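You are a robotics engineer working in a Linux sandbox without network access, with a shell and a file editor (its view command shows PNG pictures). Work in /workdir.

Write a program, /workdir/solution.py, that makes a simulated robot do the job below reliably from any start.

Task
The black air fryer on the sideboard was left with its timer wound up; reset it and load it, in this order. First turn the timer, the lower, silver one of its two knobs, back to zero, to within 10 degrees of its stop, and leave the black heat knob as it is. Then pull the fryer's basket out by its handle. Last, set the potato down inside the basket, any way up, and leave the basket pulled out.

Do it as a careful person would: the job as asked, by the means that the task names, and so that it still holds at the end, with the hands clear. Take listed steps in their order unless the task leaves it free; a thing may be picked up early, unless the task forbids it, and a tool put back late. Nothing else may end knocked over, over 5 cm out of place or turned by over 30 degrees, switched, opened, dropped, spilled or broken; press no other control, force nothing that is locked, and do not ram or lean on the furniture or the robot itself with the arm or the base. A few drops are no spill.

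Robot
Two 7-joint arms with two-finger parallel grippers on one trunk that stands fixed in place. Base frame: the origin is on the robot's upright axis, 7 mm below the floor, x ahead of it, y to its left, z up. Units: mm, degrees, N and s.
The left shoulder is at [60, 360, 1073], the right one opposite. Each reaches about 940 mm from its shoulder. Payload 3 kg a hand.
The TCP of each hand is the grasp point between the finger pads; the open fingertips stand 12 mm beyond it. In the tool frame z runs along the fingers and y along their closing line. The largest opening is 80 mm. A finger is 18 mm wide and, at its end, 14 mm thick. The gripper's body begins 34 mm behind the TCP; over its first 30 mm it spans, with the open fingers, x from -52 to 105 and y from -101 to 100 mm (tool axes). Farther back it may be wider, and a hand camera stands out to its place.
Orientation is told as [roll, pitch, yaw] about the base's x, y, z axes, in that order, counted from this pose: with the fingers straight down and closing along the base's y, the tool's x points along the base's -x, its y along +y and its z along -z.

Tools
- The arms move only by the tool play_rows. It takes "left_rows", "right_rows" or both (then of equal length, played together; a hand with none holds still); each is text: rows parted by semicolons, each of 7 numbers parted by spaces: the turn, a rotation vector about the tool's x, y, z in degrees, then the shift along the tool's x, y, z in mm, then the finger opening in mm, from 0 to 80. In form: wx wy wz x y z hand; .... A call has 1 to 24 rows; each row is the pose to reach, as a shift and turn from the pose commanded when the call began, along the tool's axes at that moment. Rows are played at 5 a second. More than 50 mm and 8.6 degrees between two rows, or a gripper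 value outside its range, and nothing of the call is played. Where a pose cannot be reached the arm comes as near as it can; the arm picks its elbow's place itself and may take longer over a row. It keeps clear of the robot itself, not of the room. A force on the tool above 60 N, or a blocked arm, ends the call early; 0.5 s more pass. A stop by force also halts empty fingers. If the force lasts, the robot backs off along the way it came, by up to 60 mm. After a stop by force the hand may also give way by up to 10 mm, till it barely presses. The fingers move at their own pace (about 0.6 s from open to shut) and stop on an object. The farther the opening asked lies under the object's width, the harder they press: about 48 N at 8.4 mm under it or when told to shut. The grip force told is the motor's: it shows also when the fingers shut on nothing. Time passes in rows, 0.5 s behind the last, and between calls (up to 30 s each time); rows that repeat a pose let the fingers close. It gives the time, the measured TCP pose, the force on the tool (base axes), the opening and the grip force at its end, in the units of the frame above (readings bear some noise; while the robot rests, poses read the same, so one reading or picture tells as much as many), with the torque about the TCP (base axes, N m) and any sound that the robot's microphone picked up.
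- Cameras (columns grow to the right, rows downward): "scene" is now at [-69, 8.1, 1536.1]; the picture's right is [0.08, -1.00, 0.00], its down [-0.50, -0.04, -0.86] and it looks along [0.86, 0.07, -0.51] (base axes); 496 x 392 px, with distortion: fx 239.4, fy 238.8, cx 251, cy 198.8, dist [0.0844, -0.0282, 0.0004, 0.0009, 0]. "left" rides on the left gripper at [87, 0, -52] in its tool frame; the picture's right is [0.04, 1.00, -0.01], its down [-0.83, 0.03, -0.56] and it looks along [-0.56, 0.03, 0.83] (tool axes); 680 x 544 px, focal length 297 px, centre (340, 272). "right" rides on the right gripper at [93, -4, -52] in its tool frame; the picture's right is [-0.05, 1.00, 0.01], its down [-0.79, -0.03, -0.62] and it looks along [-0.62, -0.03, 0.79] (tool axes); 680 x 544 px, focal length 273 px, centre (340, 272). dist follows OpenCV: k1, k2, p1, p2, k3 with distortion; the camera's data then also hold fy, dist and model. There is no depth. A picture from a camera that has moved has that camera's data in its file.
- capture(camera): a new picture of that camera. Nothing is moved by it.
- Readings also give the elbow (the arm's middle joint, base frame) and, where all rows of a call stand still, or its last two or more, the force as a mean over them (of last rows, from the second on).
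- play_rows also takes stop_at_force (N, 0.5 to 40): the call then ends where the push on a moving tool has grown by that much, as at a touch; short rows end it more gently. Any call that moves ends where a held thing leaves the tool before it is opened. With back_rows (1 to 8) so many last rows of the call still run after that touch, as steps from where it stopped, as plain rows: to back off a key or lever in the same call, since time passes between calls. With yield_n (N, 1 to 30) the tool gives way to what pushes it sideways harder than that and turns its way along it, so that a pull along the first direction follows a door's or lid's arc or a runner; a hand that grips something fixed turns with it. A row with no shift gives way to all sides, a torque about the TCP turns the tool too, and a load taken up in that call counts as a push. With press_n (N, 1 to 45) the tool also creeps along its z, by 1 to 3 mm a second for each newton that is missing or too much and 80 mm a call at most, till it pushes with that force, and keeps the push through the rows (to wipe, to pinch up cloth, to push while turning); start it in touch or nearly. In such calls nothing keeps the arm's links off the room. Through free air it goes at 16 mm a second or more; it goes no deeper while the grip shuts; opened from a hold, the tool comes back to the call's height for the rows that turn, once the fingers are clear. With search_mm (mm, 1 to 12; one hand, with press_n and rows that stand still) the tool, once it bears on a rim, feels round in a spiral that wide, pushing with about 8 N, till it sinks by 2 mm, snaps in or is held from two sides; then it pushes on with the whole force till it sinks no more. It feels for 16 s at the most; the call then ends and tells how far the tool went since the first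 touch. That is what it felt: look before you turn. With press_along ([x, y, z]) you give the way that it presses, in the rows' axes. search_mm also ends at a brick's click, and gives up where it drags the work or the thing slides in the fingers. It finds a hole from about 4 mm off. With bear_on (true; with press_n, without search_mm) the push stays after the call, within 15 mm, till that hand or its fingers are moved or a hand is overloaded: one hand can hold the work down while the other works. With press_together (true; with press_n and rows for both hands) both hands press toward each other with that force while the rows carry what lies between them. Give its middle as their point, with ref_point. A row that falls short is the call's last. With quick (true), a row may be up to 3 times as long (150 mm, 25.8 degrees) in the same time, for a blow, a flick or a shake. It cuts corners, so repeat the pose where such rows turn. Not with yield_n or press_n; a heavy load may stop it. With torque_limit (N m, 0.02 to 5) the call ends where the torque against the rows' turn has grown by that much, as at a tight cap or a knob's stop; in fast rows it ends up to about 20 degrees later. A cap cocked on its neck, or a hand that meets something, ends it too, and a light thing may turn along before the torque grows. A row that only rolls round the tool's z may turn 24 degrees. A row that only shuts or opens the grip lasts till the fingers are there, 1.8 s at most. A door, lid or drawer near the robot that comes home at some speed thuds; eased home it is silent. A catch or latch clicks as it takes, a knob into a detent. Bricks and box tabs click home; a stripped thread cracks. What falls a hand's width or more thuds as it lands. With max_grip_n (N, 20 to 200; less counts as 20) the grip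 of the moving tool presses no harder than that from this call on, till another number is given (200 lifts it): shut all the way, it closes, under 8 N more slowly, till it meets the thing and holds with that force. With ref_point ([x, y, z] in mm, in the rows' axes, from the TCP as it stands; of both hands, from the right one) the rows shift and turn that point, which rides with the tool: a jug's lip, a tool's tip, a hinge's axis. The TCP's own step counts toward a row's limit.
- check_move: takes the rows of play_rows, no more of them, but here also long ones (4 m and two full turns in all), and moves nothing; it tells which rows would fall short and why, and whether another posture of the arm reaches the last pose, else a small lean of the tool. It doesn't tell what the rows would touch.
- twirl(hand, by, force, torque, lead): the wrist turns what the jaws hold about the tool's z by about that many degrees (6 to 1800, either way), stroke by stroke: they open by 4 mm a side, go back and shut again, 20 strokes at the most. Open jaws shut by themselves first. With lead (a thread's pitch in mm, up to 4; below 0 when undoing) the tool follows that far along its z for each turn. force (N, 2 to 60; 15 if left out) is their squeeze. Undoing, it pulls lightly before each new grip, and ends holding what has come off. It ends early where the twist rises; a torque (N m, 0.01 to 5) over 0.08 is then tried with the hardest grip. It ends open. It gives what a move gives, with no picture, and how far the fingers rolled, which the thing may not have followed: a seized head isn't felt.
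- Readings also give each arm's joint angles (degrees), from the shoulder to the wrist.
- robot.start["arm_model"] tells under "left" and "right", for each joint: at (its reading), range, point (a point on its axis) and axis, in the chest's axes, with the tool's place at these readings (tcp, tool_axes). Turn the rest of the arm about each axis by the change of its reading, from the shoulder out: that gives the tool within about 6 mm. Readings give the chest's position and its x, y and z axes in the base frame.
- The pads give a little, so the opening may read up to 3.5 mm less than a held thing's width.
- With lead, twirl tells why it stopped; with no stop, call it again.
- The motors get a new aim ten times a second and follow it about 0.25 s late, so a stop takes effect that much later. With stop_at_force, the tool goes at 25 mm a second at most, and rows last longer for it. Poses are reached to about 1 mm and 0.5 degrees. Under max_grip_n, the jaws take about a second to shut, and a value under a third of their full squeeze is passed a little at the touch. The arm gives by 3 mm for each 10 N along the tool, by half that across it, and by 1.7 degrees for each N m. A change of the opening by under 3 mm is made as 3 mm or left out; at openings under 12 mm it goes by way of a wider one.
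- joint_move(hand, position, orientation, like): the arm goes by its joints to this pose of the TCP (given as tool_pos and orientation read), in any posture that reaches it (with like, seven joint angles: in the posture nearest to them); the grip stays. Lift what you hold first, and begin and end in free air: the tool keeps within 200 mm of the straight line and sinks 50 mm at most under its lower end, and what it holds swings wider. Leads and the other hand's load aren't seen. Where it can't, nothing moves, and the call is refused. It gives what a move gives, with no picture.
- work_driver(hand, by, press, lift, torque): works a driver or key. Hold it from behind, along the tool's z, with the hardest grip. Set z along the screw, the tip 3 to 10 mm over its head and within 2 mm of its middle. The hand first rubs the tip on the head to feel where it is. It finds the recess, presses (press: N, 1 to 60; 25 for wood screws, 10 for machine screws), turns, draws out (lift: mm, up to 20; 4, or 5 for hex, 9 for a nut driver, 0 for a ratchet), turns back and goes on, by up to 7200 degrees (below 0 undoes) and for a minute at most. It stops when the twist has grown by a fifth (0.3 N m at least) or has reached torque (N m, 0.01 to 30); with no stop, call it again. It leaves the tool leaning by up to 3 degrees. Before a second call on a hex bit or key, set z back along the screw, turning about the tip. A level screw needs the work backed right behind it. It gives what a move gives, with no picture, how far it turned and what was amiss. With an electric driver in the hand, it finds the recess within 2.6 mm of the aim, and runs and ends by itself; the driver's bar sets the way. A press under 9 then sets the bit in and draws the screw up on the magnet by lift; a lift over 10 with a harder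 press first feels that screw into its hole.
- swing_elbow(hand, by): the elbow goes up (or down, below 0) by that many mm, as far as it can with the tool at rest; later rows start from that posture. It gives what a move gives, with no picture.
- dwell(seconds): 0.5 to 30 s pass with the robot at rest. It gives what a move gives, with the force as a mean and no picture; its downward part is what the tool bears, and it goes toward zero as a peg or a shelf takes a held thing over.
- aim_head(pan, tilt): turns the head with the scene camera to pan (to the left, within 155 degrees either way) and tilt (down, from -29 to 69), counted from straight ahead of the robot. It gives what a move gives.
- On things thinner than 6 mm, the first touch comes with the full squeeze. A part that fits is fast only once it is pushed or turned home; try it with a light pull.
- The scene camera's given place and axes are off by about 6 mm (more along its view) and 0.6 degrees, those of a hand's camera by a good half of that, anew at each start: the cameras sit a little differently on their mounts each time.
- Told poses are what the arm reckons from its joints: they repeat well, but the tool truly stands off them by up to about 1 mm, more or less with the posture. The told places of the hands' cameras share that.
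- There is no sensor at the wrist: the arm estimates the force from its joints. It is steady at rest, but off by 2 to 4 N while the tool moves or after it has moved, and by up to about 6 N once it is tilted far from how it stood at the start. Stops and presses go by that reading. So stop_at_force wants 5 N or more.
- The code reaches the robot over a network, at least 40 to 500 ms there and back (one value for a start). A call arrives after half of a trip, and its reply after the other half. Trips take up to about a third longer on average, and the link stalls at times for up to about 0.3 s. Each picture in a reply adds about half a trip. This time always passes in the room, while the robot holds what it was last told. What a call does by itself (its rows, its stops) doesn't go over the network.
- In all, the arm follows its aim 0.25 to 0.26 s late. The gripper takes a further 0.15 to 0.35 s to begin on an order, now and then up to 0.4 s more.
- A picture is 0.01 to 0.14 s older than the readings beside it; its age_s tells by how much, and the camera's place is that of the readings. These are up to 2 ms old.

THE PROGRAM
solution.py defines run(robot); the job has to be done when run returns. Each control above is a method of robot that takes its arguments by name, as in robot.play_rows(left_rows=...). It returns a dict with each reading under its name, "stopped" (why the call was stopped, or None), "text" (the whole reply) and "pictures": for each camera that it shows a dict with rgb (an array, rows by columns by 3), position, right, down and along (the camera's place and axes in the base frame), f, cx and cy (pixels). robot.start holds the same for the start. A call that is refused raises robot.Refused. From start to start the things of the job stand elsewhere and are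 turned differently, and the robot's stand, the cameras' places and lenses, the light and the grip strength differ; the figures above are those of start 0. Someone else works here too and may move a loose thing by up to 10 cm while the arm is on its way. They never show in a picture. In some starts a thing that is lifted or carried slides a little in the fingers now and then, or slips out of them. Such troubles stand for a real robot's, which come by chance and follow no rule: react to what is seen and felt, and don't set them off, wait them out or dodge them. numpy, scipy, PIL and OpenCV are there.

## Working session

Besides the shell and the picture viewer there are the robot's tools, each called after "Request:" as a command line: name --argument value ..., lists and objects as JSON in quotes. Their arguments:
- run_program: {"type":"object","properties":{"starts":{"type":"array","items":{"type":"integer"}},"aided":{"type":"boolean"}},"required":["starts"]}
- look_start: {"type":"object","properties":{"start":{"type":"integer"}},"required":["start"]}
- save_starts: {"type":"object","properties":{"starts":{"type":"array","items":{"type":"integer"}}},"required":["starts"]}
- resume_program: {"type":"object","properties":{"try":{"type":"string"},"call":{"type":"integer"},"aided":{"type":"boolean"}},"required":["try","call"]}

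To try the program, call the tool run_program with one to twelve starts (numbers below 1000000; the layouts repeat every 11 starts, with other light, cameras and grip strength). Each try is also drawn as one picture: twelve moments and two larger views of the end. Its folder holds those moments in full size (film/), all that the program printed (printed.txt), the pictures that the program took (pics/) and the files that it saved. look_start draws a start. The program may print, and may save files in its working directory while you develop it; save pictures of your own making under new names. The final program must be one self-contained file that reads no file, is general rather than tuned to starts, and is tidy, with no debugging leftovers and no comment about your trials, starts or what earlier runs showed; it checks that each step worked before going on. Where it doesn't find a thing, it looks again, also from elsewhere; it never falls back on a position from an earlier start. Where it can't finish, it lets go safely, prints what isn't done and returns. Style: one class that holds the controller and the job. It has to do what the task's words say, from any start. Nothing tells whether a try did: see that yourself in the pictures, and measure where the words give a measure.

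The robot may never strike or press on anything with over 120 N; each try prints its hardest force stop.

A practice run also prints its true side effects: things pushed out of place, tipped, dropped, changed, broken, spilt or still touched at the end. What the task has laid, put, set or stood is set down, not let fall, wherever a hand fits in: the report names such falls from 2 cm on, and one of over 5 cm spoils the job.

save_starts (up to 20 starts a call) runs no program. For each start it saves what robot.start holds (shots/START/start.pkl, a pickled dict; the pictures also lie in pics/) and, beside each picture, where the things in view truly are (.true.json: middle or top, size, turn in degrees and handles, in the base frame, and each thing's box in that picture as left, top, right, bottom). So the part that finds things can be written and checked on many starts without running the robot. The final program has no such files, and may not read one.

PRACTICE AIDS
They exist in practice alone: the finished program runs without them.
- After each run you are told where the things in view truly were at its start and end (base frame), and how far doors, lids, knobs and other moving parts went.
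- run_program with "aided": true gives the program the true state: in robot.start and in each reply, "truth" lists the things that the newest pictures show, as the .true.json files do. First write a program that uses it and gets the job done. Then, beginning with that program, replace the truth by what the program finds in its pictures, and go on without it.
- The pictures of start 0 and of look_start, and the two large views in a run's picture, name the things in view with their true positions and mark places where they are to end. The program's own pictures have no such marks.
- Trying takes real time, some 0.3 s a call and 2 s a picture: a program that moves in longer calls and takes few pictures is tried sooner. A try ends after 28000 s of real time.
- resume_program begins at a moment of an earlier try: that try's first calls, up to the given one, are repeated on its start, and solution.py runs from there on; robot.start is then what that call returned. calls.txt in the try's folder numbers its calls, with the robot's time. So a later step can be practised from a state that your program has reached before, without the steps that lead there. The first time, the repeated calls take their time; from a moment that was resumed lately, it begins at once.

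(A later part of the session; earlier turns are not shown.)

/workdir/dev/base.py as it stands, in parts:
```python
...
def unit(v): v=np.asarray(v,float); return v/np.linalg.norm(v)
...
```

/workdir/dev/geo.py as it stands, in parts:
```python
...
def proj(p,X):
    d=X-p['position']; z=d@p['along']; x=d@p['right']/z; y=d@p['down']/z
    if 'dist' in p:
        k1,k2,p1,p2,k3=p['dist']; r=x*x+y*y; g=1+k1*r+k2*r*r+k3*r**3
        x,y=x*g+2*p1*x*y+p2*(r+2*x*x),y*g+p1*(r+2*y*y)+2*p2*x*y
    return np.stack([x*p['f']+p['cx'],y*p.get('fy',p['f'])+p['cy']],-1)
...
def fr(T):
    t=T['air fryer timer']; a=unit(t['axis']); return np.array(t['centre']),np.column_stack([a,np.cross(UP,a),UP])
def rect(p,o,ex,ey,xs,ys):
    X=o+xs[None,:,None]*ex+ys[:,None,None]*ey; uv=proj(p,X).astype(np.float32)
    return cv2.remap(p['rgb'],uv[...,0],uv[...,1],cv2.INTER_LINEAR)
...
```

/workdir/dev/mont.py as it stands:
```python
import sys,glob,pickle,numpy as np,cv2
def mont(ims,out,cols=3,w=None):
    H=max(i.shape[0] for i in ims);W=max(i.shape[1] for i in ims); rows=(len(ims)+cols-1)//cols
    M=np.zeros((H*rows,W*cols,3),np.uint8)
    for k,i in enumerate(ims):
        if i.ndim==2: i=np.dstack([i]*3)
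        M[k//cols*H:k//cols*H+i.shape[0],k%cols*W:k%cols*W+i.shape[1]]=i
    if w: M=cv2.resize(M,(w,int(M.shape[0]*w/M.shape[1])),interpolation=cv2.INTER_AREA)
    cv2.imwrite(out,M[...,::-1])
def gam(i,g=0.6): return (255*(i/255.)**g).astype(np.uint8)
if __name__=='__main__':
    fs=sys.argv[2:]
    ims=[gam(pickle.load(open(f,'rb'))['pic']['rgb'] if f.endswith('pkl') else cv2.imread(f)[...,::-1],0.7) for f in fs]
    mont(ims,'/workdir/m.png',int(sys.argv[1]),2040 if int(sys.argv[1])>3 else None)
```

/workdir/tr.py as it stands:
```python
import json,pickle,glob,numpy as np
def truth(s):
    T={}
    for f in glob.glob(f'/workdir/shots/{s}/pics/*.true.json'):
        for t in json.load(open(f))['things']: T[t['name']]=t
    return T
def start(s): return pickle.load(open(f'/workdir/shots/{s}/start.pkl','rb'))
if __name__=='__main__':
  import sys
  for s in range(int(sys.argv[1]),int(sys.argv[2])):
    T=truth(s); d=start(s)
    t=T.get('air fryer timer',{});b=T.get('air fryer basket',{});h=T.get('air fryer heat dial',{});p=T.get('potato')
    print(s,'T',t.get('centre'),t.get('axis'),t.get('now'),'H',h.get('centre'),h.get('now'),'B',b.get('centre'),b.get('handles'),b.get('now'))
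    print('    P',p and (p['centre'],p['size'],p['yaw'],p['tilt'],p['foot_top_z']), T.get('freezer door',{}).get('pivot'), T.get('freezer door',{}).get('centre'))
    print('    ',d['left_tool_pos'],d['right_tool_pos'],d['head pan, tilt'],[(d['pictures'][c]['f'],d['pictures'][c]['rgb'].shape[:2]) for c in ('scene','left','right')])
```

View /workdir/m2.png

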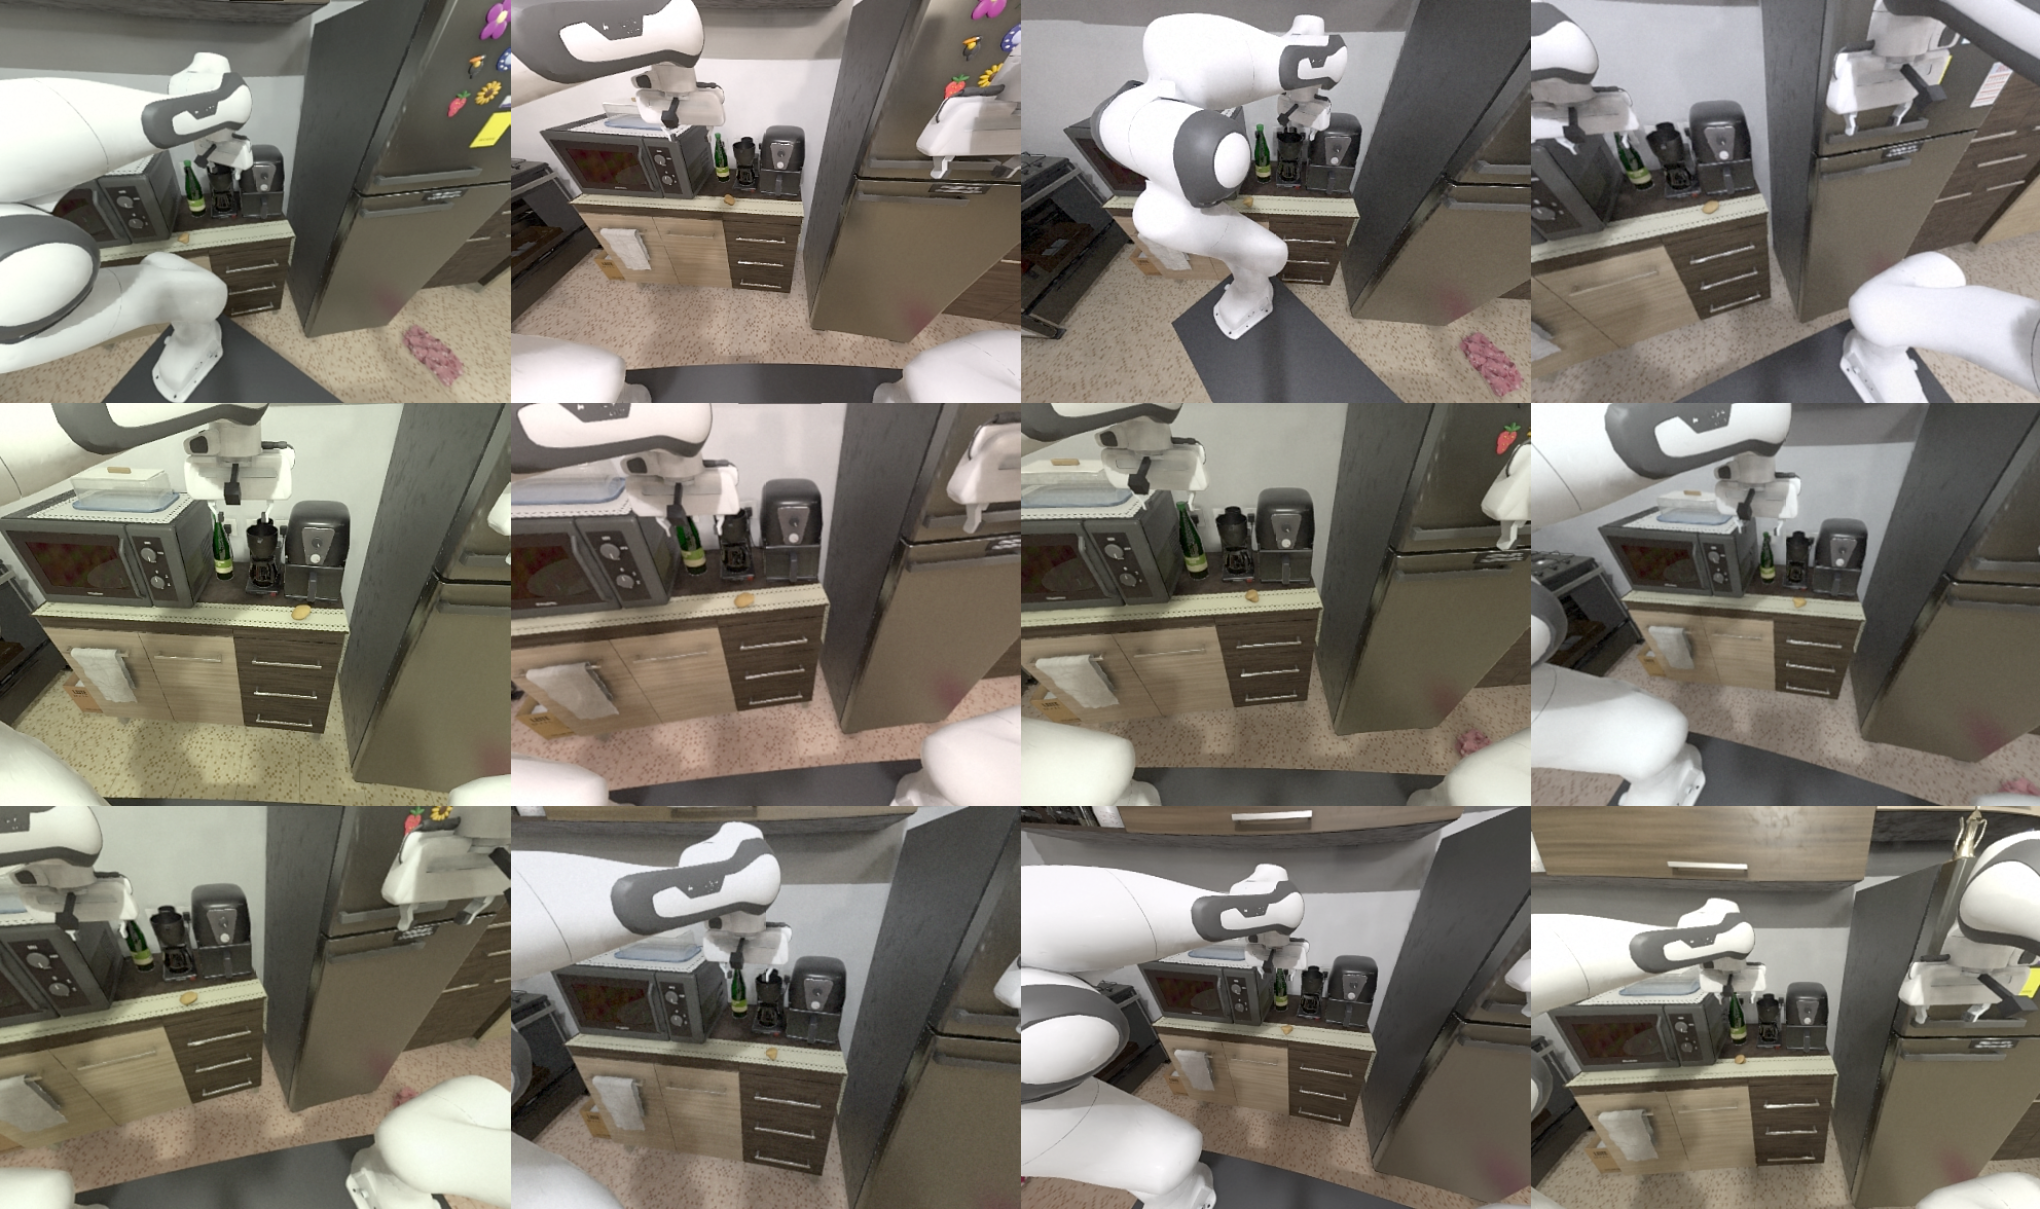

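View /workdir/m.png

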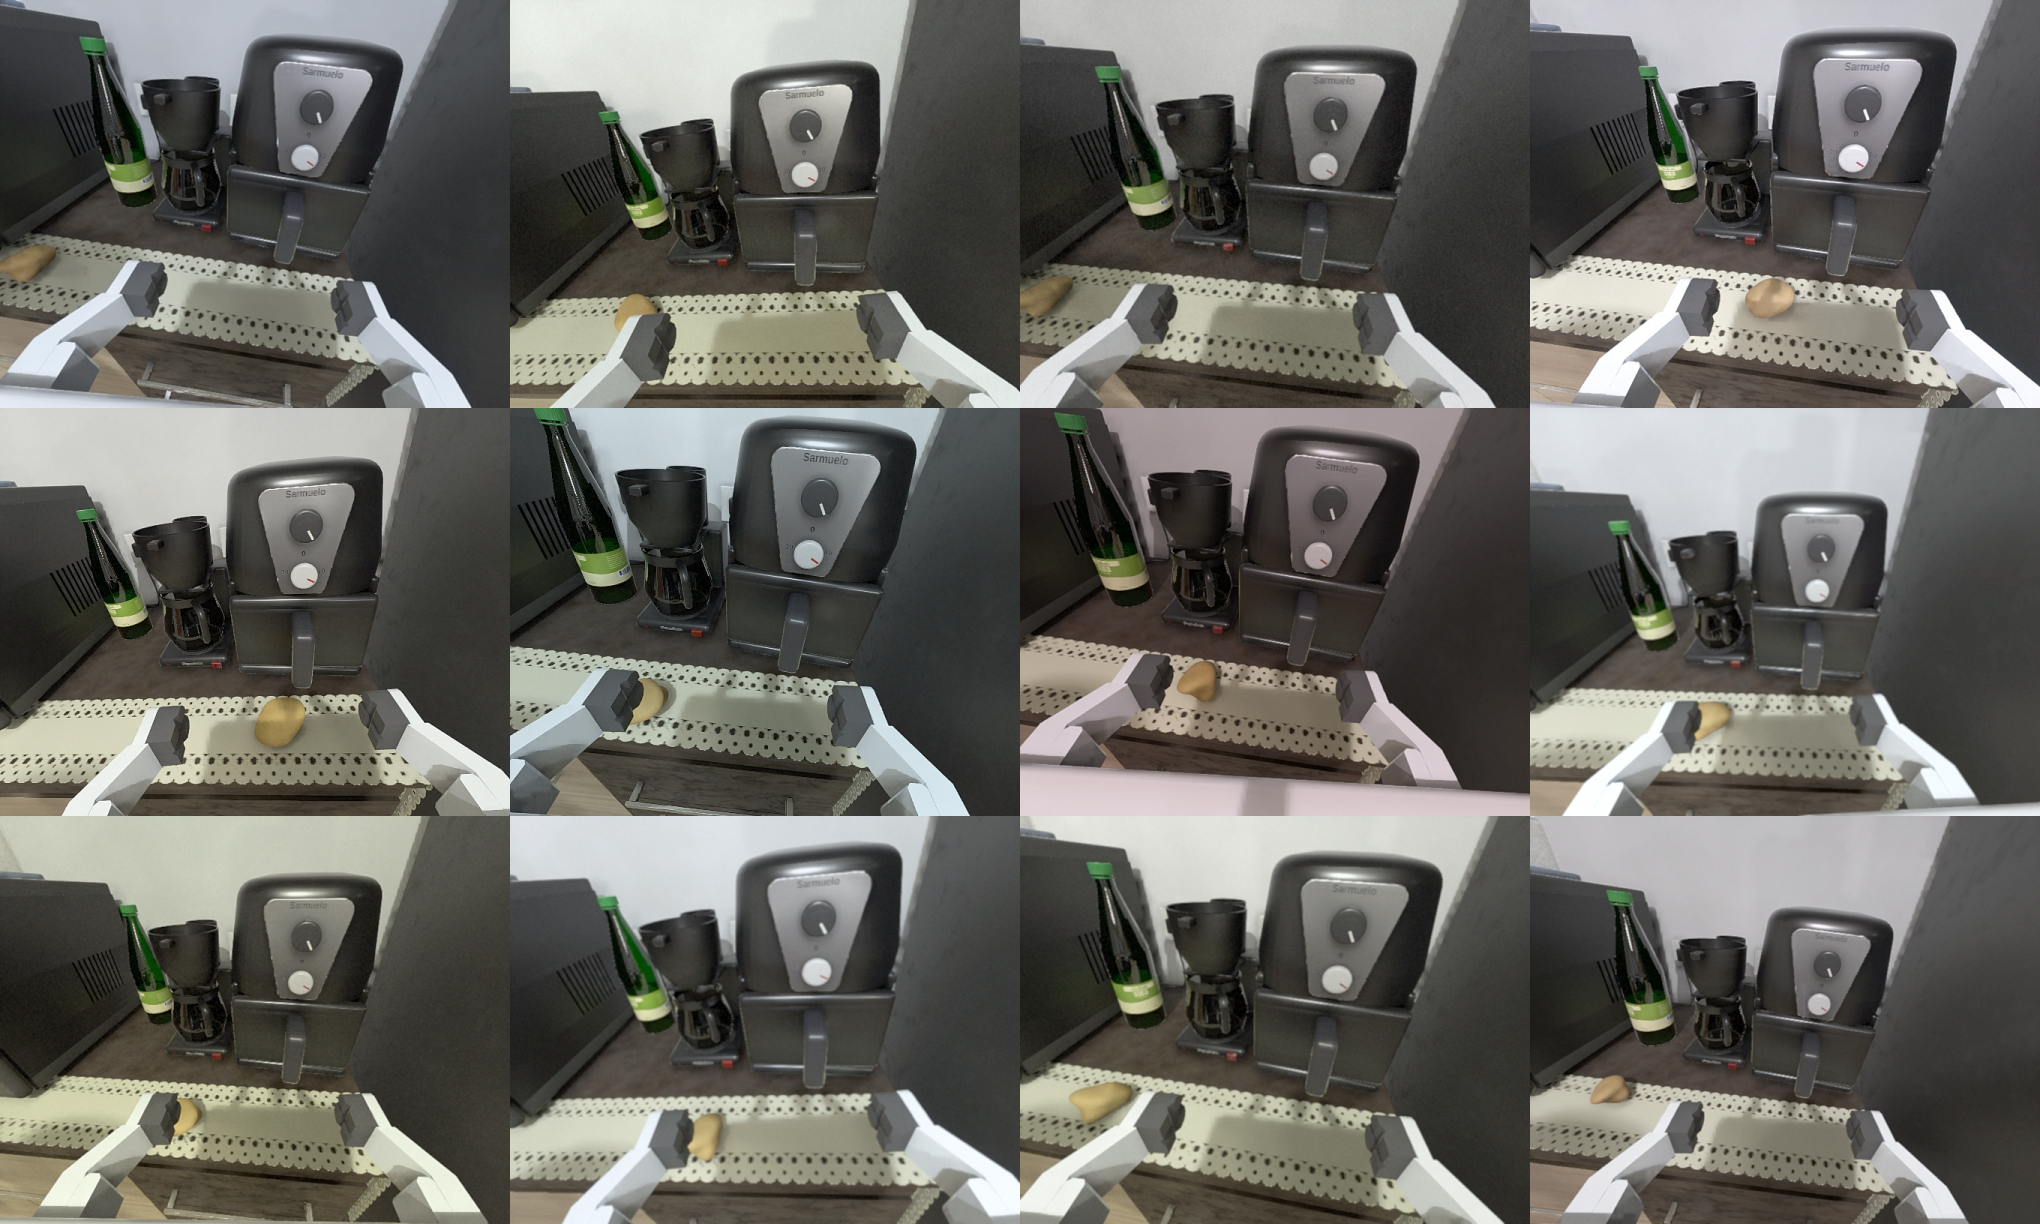

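```bash
cd /workdir && ls shots/0/pics; python3 dev/mont.py 6 $(for s in 0 1 2 3 4 5 6 7 8 9 10 12; do echo shots/$s/pics/*left.png shots/$s/pics/*right.png; done); python3 tr.py 0 24 | grep -v "^ *P" | cut -c1-150 | head -50
```

```text
000_left.json
000_left.png
000_left.true.json
000_right.json
000_right.png
000_right.true.json
000_scene.json
000_scene.png
000_scene.true.json
0 T [866.0, -90.0, 1082.0] [0.99, -0.16, 0.0] 118.9 H [869.0, -91.0, 1142.0] 150.0 B [936.0, -102.0, 956.0] [[831.0, -84.0, 962.0]] 0.0
     [466.7, 132.6, 1293.5] [582.4, -217.9, 1252.4] [4.9, 30.4] [(239.4, (392, 496)), (296.8, (544, 680)), (273.1, (544, 680))]
1 T [627.0, 427.0, 1068.0] [0.8, 0.6, 0.0] 119.0 H [630.0, 429.0, 1128.0] 150.0 B [685.0, 470.0, 942.0] [[599.0, 406.0, 948.0]] 0.0
     [357.5, 435.0, 1251.4] [484.2, 12.4, 1252.5] [32.0, 36.6] [(180.7, (392, 496)), (279.1, (544, 680)), (276.2, (544, 680))]
2 T [789.0, -129.0, 1068.0] [0.99, -0.14, 0.0] 118.9 H [793.0, -129.0, 1128.0] 150.0 B [860.0, -139.0, 943.0] [[755.0, -124.0, 948.0]] 0.0
     [533.1, 135.6, 1321.1] [396.8, -279.9, 1269.1] [-10.5, 27.4] [(232.0, (392, 496)), (303.1, (544, 680)), (298.9, (544, 680))]
3 T [795.0, -127.0, 1079.0] [0.99, -0.13, 0.0] 118.9 H [799.0, -127.0, 1139.0] 150.0 B [866.0, -136.0, 953.0] [[761.0, -122.0, 959.0]] 0.0
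     [474.8, 101.3, 1302.4] [422.1, -238.8, 1317.4] [-15.8, 41.0] [(239.4, (392, 496)), (261.4, (544, 680)), (259.2, (544, 680))]
4 T [810.0, -124.0, 1072.0] [1.0, -0.03, 0.0] 119.0 H [814.0, -124.0, 1132.0] 150.0 B [882.0, -127.0, 947.0] [[775.0, -123.0, 952.0]] 0.0
     [456.0, 166.3, 1294.9] [435.2, -215.1, 1281.4] [-13.5, 30.7] [(231.9, (392, 496)), (265.8, (544, 680)), (278.2, (544, 680))]
5 T [814.0, -2.0, 1072.0] [1.0, 0.05, 0.0] 118.9 H [817.0, -1.0, 1132.0] 150.0 B [885.0, 2.0, 946.0] [[779.0, -3.0, 952.0]] 0.0
     [549.2, 241.7, 1244.5] [455.1, -166.0, 1312.8] [-1.0, 36.1] [(249.4, (392, 496)), (314.0, (544, 680)), (305.3, (544, 680))]
6 T [833.0, -68.0, 1083.0] [1.0, 0.01, 0.0] 118.9 H [837.0, -68.0, 1143.0] 150.0 B [905.0, -67.0, 958.0] [[798.0, -69.0, 963.0]] 0.0
     [582.1, 200.7, 1298.8] [505.1, -291.7, 1258.0] [3.2, 34.5] [(241.5, (392, 496)), (297.0, (544, 680)), (304.5, (544, 680))]
7 T [823.0, -35.0, 1080.0] [1.0, 0.03, 0.0] 118.9 H [826.0, -35.0, 1140.0] 150.0 B [894.0, -33.0, 955.0] [[788.0, -36.0, 960.0]] 0.0
     [453.4, 172.4, 1353.9] [542.8, -191.2, 1278.7] [7.0, 36.8] [(202.8, (392, 496)), (263.3, (544, 680)), (270.0, (544, 680))]
8 T [795.0, -83.0, 1079.0] [1.0, -0.07, 0.0] 119.0 H None None B [866.0, -87.0, 954.0] [[760.0, -80.0, 959.0]] 0.0
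     [450.7, 179.6, 1301.5] [420.7, -241.1, 1336.1] [9.7, 26.4] [(211.0, (392, 496)), (316.8, (544, 680)), (297.5, (544, 680))]
9 T [785.0, -126.0, 1076.0] [1.0, -0.05, 0.0] 118.9 H [788.0, -127.0, 1136.0] 150.0 B [856.0, -130.0, 950.0] [[750.0, -125.0, 956.0]] 0.0
     [520.5, 169.9, 1243.6] [617.4, -275.8, 1266.6] [-2.1, 30.3] [(219.1, (392, 496)), (267.6, (544, 680)), (254.7, (544, 680))]
10 T [758.0, -167.0, 1069.0] [0.99, -0.1, 0.0] 118.9 H [761.0, -167.0, 1129.0] 150.0 B [829.0, -174.0, 944.0] [[723.0, -163.0, 949.0]] 0.0
     [471.4, 114.8, 1282.6] [517.6, -288.2, 1282.5] [-14.0, 37.0] [(214.4, (392, 496)), (303.5, (544, 680)), (309.2, (544, 680))]
11 T [866.0, -90.0, 1082.0] [0.99, -0.16, 0.0] 118.9 H [869.0, -91.0, 1142.0] 150.0 B [936.0, -102.0, 956.0] [[831.0, -84.0, 962.0]] 0.0
     [490.2, 200.3, 1341.6] [599.6, -217.7, 1261.4] [0.0, 36.1] [(189.7, (392, 496)), (277.2, (544, 680)), (275.5, (544, 680))]
12 T [627.0, 427.0, 1068.0] [0.8, 0.6, 0.0] 118.9 H [630.0, 429.0, 1128.0] 150.0 B [685.0, 470.0, 942.0] [[599.0, 406.0, 948.0]] 0.0
     [436.2, 485.3, 1237.8] [404.1, 73.2, 1293.9] [43.9, 41.9] [(184.1, (392, 496)), (294.3, (544, 680)), (268.3, (544, 680))]
13 T [789.0, -129.0, 1068.0] [0.99, -0.14, 0.0] 118.9 H [793.0, -129.0, 1128.0] 150.0 B [860.0, -139.0, 943.0] [[755.0, -124.0, 948.0]] 0.0
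     [604.4, 177.5, 1241.5] [416.4, -248.8, 1313.7] [-22.6, 41.3] [(226.3, (392, 496)), (308.2, (544, 680)), (277.9, (544, 680))]
14 T [795.0, -127.0, 1079.0] [0.99, -0.13, 0.0] 118.9 H [799.0, -127.0, 1139.0] 150.0 B [866.0, -136.0, 953.0] [[761.0, -122.0, 959.0]] 0.0
     [478.3, 81.4, 1337.3] [416.6, -248.7, 1322.5] [2.3, 37.7] [(254.8, (392, 496)), (292.2, (544, 680)), (269.8, (544, 680))]
15 T [810.0, -124.0, 1072.0] [1.0, -0.03, 0.0] 119.0 H [814.0, -124.0, 1132.0] 150.0 B [882.0, -127.0, 947.0] [[775.0, -123.0, 952.0]] 0.0
     [466.5, 134.3, 1274.4] [414.0, -253.8, 1251.6] [-4.4, 42.1] [(256.7, (392, 496)), (308.1, (544, 680)), (250.1, (544, 680))]
16 T [814.0, -2.0, 1072.0] [1.0, 0.05, 0.0] 118.9 H [817.0, -1.0, 1132.0] 150.0 B [885.0, 2.0, 946.0] [[779.0, -3.0, 952.0]] 0.0
     [512.4, 269.4, 1314.1] [466.5, -134.0, 1268.7] [1.0, 41.3] [(242.3, (392, 496)), (293.6, (544, 680)), (292.8, (544, 680))]
17 T [833.0, -68.0, 1083.0] [1.0, 0.01, 0.0] 118.9 H None None B [905.0, -67.0, 958.0] [[798.0, -69.0, 963.0]] 0.0
     [447.5, 187.3, 1344.4] [423.2, -237.7, 1313.0] [12.6, 36.4] [(197.0, (392, 496)), (262.0, (544, 680)), (263.0, (544, 680))]
18 T [823.0, -35.0, 1080.0] [1.0, 0.03, 0.0] 119.0 H [826.0, -35.0, 1140.0] 150.0 B [894.0, -33.0, 955.0] [[788.0, -36.0, 960.0]] 0.0
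     [525.7, 260.2, 1255.6] [450.5, -180.2, 1264.5] [-9.5, 41.5] [(230.8, (392, 496)), (262.0, (544, 680)), (252.5, (544, 680))]
19 T [795.0, -83.0, 1079.0] [1.0, -0.06, 0.0] 118.9 H [799.0, -83.0, 1139.0] 150.0 B [867.0, -87.0, 954.0] [[760.0, -80.0, 959.0]] 0.0
     [468.0, 126.7, 1324.9] [442.4, -198.4, 1282.2] [9.1, 29.1] [(228.1, (392, 496)), (300.6, (544, 680)), (306.5, (544, 680))]
20 T [785.0, -126.0, 1076.0] [1.0, -0.05, 0.0] 119.0 H [788.0, -127.0, 1136.0] 150.0 B [856.0, -130.0, 950.0] [[750.0, -125.0, 956.0]] 0.0
     [498.6, 175.3, 1278.8] [432.7, -219.8, 1272.7] [10.8, 33.4] [(178.3, (392, 496)), (301.8, (544, 680)), (286.8, (544, 680))]
21 T [758.0, -167.0, 1069.0] [0.99, -0.1, 0.0] 118.9 H [761.0, -167.0, 1129.0] 150.0 B [829.0, -174.0, 944.0] [[723.0, -163.0, 949.0]] 0.0
     [528.1, 121.2, 1291.3] [397.4, -278.2, 1330.8] [-4.1, 25.6] [(181.5, (392, 496)), (250.9, (544, 680)), (276.9, (544, 680))]
22 T [866.0, -90.0, 1082.0] [0.99, -0.16, 0.0] 119.0 H None None B [936.0, -102.0, 956.0] [[831.0, -84.0, 962.0]] 0.0
     [503.6, 198.8, 1264.8] [432.6, -219.0, 1309.4] [-2.3, 26.8] [(230.0, (392, 496)), (276.8, (544, 680)), (258.8, (544, 680))]
23 T [627.0, 427.0, 1068.0] [0.8, 0.6, 0.0] 118.9 H [630.0, 429.0, 1128.0] 150.0 B [685.0, 470.0, 942.0] [[599.0, 406.0, 948.0]] 0.0
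     [451.9, 525.3, 1241.4] [485.2, 2.9, 1243.6] [28.6, 39.7] [(186.2, (392, 496)), (288.6, (544, 680)), (291.9, (544, 680))]
```

View /workdir/m.png

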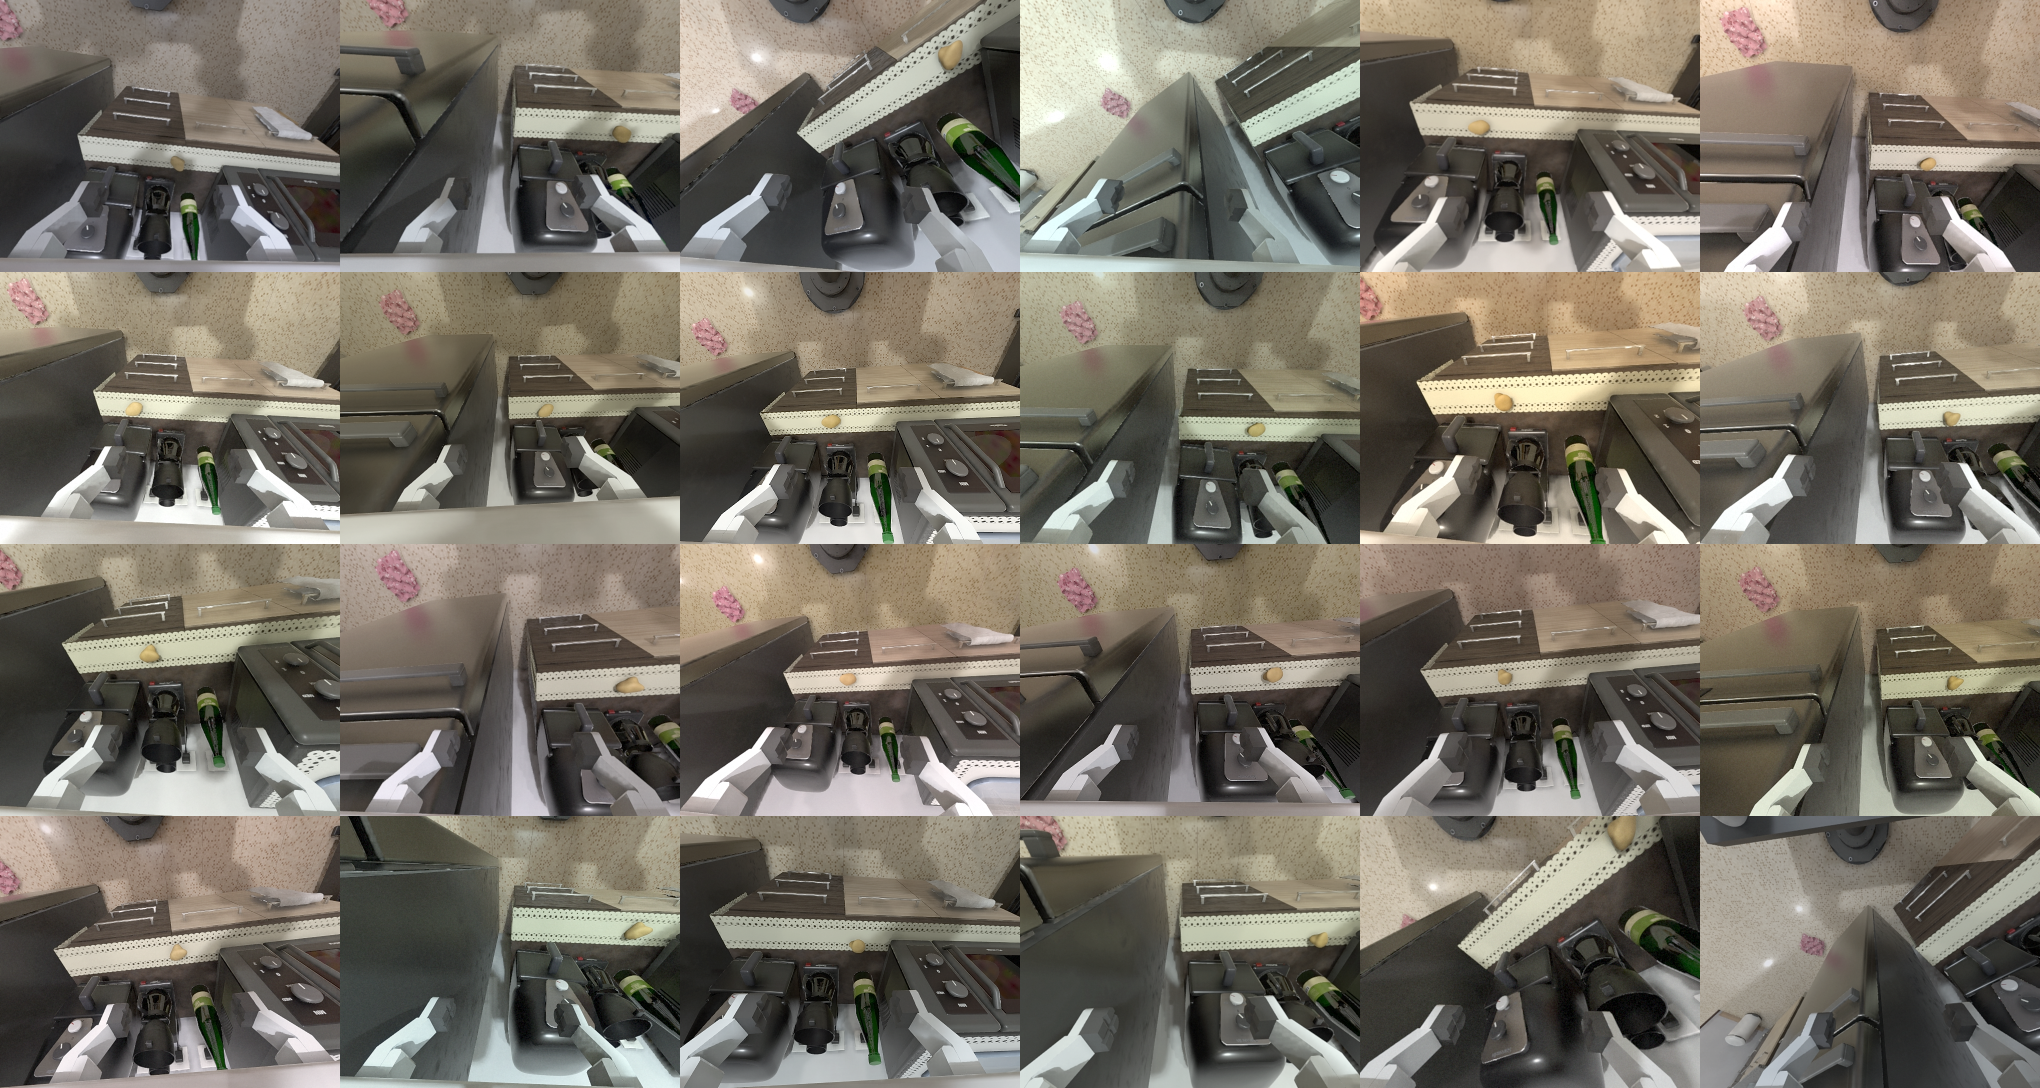

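```bash
cd /workdir && cat > dev/c1.py <<'EOF'
from geo import *; from tr import *
import time
from scipy import ndimage as ndi
def sample(img,uv):
    uv=np.nan_to_num(uv,nan=-9).astype(np.float32); s=uv.shape[:-1]; uv=uv.reshape(-1,s[-1],2)
    return cv2.remap(img,uv,None,cv2.INTER_LINEAR,borderValue=(np.nan,)*4).reshape(s+img.shape[2:])
def project(p,X):
    uv=proj(p,X); d=X-p['position']; ok=d@p['along']>.45*np.linalg.norm(d,axis=-1)
    return np.where(ok[...,None],uv,np.nan)
def shade(p): return np.log(cv2.GaussianBlur(p['rgb'].astype(np.float32).mean(2),(0,0),.7)+25)
L,Z=[g.ravel() for g in np.meshgrid(np.arange(-70,71,7.),np.arange(-49,113,7.))]
FACE=np.c_[np.full(len(L),14),L,Z]; PANEL=np.clip(.5+np.minimum(np.minimum(36.3+.2035*Z-abs(L),Z+34.5),99.5-Z)/5,0,1)
def match(p,x):
    F=Rot.from_euler('z',x[:,3:],degrees=True).as_matrix()
    eye=np.einsum('nji,nj->ni',F,p['position']-x[:,:3])[:,None]
    hit=FACE[:,1:]+(eye[...,1:]-FACE[:,1:])*18/np.maximum(14-eye[...,:1],1)
    m=.55*PANEL
    for z,v in((0,1.),(60,.2)):
        k=np.clip(.5+(17.5-np.linalg.norm(hit-[0,z],axis=-1))/5,0,1); m=m+k*(v-m)
    g=sample(p['g'],project(p,FACE@F.transpose(0,2,1)+x[:,None,:3]))
    g=g-g.mean(1,keepdims=True); m=m-m.mean(1,keepdims=True)
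    return np.nan_to_num((g*m).mean(1)/np.sqrt((g.var(1)+.002)*m.var(1)))*(eye[:,0,0]<-50)
def guesses(p):
    out=[]
    for r in (2.5,4,6.5,10,16,25):
        d=cv2.GaussianBlur(p['g'],(0,0),.5*r)-cv2.GaussianBlur(p['g'],(0,0),r)
        gy,gx=np.gradient(d); gyy,gxy=np.gradient(gy); gxx=np.gradient(gx,axis=1)
        c=-(gxx+gyy)/2-np.hypot((gxx-gyy)/2,gxy)
        v,u=np.nonzero((d==ndi.maximum_filter(d,int(2*r)))&(d>.04)&(c>0))
        out+=[(c[b,a]*r*r,a,b,r) for a,b in zip(u,v)]
    out=np.array(sorted(out)[-80:])
    K=np.array([[p['f'],0,p['cx']],[0,p.get('fy',p['f']),p['cy']],[0,0,1]])
    xy=cv2.undistortPoints(out[:,None,1:3].copy(),K,np.array(p.get('dist',np.zeros(5))))[:,0]
    rays=p['along']+xy@np.array([p['right'],p['down']])
    X=p['position']+rays[:,None]*(17*p['f']/out[:,3:]*np.geomspace(.65,1.5,9))[...,None]
    X=X.reshape(-1,3); X=X[(np.hypot(X[:,0],X[:,1])<1200)&(X[:,2]>700)]
    b=np.degrees(np.arctan2(X[:,1],X[:,0]))
    return np.vstack([np.c_[X,b+y] for y in(-30,-15,0,15,30)])
def locate(ps):
    rng=np.random.default_rng(0); seeds=[]
    for p in ps:
        p['g']=shade(p); x=guesses(p); s=match(p,x)
        for k in range(2):
            i=s.argmax(); seeds.append((x[i],p,s[i])); s[np.linalg.norm(np.cross(x[:,:3]-p['position'],unit(x[i,:3]-p['position'])),axis=1)<30]=-1
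    res=[]
    for m,p,s0 in seeds:
        if s0<.5: continue
        d=np.r_[m[:3]-p['position'],0]; C=np.diag([5,5,5,8.])**2+np.outer(d,d)*.05**2
        for it in range(8):
            x=rng.multivariate_normal(m,C,100); S=np.array([match(q,x) for q in ps]); sc=(np.maximum(S,0)**3).sum(0)
            e=x[np.argsort(-sc)[:12]]; C=.6*(e-m).T@(e-m)/12+.2*C; m=e.mean(0)
        res.append((sc.max(),m,S[:,sc.argmax()],s0))
    return sorted(res,key=lambda r:-r[0])
if __name__=='__main__':
  np.set_printoptions(precision=2)
  for s in range(40):
    st=start(s); o,F=fr(truth(s)); t=time.time()
    r=locate([st['pictures'][c] for c in('scene','left','right')]); b=r[0]
    w=[q for q in r if np.linalg.norm(q[1][:3]-o)>120]
    print(s,((b[1][:3]-o)@F).round(),round(b[1][3]-np.degrees(np.arctan2(F[1,0],F[0,0])),1),b[2],'| false',w[0][2] if w else '',round(time.time()-t,1))
EOF
python3 dev/c1.py
```

```text
0 [-11.  -8.   6.] -5.1 [ 0.71 -0.11  0.86] | false [ 0.65  0.69 -0.36] 1.6
1 [-1.  5.  5.] 3.0 [0.69 0.87 0.  ] | false [0.27 0.72 0.17] 1.2
2 [ 3.  1. -1.] -2.8 [0.71 0.62 0.88] | false [0.82 0.   0.  ] 1.7
3 [-7. -2. -2.] -1.2 [0.62 0.28 0.91] | false [0.62 0.6  0.64] 1.6
4 [ 52.   8. -24.] 2.1 [ 0.73 -0.05  0.75] | false [0.72 0.   0.  ] 1.4
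5 [ 5.  0. -3.] -0.1 [0.78 0.45 0.82] | false [-0.01  0.29  0.71] 1.7
6 [-119.   14.   71.] 12.2 [0.79 0.   0.  ] | false [0.79 0.   0.  ] 1.2
7 [ 7. -5. -2.] -9.6 [0.7  0.72 0.64] | false [ 0.82 -0.12  0.37] 1.7
8 [ 58.  21. -40.] 5.3 [ 0.72 -0.23  0.74] | false [ 0.8   0.47 -0.2 ] 1.2
9 [ 6. -3. -6.] 3.6 [0.65 0.43 0.63] | false [-0.15  0.72  0.54] 1.5
10 [ 1.  4. -3.] -4.5 [0.72 0.63 0.59] | false [0.81 0.   0.  ] 1.2
11 [-3.  1.  4.] -2.6 [ 0.73 -0.09  0.87] | false [0.84 0.16 0.  ] 1.1
12 [-10.   6.   5.] 2.7 [0.79 0.82 0.  ] | false [0.71 0.08 0.  ] 1.2
13 [-5. -8.  9.] -0.3 [0.71 0.   0.91] | false [0.66 0.48 0.  ] 1.5
14 [-12.  -4.   5.] -2.2 [0.7  0.47 0.9 ] | false [ 0.03  0.62 -0.29] 1.3
15 [ 9.  1. -9.] 2.7 [ 0.72 -0.01  0.76] | false [ 0.81  0.   -0.37] 1.3
16 [ 3.  2. -5.] 0.4 [0.52 0.56 0.81] | false [0.46 0.55 0.  ] 1.5
17 [13.  5. -4.] -0.5 [ 0.7  -0.05  0.84] | false [0.16 0.46 0.7 ] 1.4
18 [-3. -2. -5.] -0.7 [0.66 0.09 0.84] | false [0.8 0.  0. ] 1.3
19 [ 28.   8. -14.] 2.8 [ 0.68 -0.02  0.84] | false [0.81 0.43 0.  ] 1.6
20 [11. -1. -5.] 0.2 [0.71 0.42 0.83] | false [0.67 0.66 0.49] 1.7
21 [17. -2. -7.] 0.8 [0.79 0.79 0.81] | false [ 0.82  0.   -0.13] 1.6
22 [-9. -3.  5.] -3.7 [0.69 0.57 0.89] | false [ 0.81  0.   -0.26] 1.6
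23 [-2.  7.  4.] -2.2 [0.76 0.72 0.  ] | false [0.81 0.   0.  ] 1.3
24 [-139.    6.   77.] 16.4 [0.8 0.  0. ] | false [0.8 0.  0. ] 1.1
25 [-106.    5.   67.] 14.8 [0.81 0.45 0.  ] | false [0.81 0.45 0.  ] 1.3
26 [ 27.   5. -14.] -0.5 [0.53 0.   0.84] | false [ 0.67  0.52 -0.04] 1.2
27 [ 14. -10. -10.] 5.2 [ 0.75  0.7  -0.02] | false [ 0.83 -0.14  0.  ] 1.5
28 [-72.   3.  54.] -10.5 [0.81 0.5  0.11] | false [0.66 0.   0.  ] 1.3
29 [  4.   2. -14.] -0.9 [0.71 0.53 0.81] | false [0.82 0.   0.  ] 1.5
30 [-5. -1.  6.] 5.5 [0.76 0.58 0.71] | false [ 0.84  0.   -0.15] 1.4
31 [ 8.  3. -3.] -0.2 [0.77 0.   0.85] | false [ 0.84  0.   -0.35] 1.5
32 [-5. -2.  3.] 0.1 [0.74 0.49 0.88] | false [ 0.79  0.   -0.17] 1.5
33 [ 87.  12. -57.] 23.9 [0.52 0.05 0.7 ] | false [0.74 0.05 0.  ] 1.5
34 [ 3. -2. -5.] -2.0 [0.77 0.67 0.79] | false [0.82 0.26 0.  ] 1.4
35 [-10.  -3.   9.] -1.6 [0.46 0.48 0.91] | false [ 0.81 -0.28 -0.06] 1.5
36 [14.  9. -3.] 0.6 [ 0.73 -0.15  0.89] | false [ 0.59 -0.14  0.59] 1.4
37 [-4. -7.  4.] 10.4 [0.77 0.39 0.68] | false [ 0.57 -0.31  0.62] 1.4
38 [-3.  0. -4.] 2.7 [0.68 0.64 0.58] | false [0.8  0.   0.21] 1.5
39 [ 5. -6. -4.] 0.5 [0.76 0.7  0.54] | false [ 0.87 -0.26  0.25] 1.4
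```

```bash
cd /workdir && cat > dev/c2.py <<'EOF'
from geo import *; from tr import *
ims=[]
for c in ('scene','right'):
  for s in range(30):
    st=start(s); o,F=fr(truth(s)); p=st['pictures'][c]
    ims.append(gam(rect(p,o+14*F[:,0],-F[:,1],-UP,np.arange(-100,100.),np.arange(-140,100.))))
mont(ims,'m.png',10)
EOF
python3 dev/c2.py
```

```text
(no output)
```

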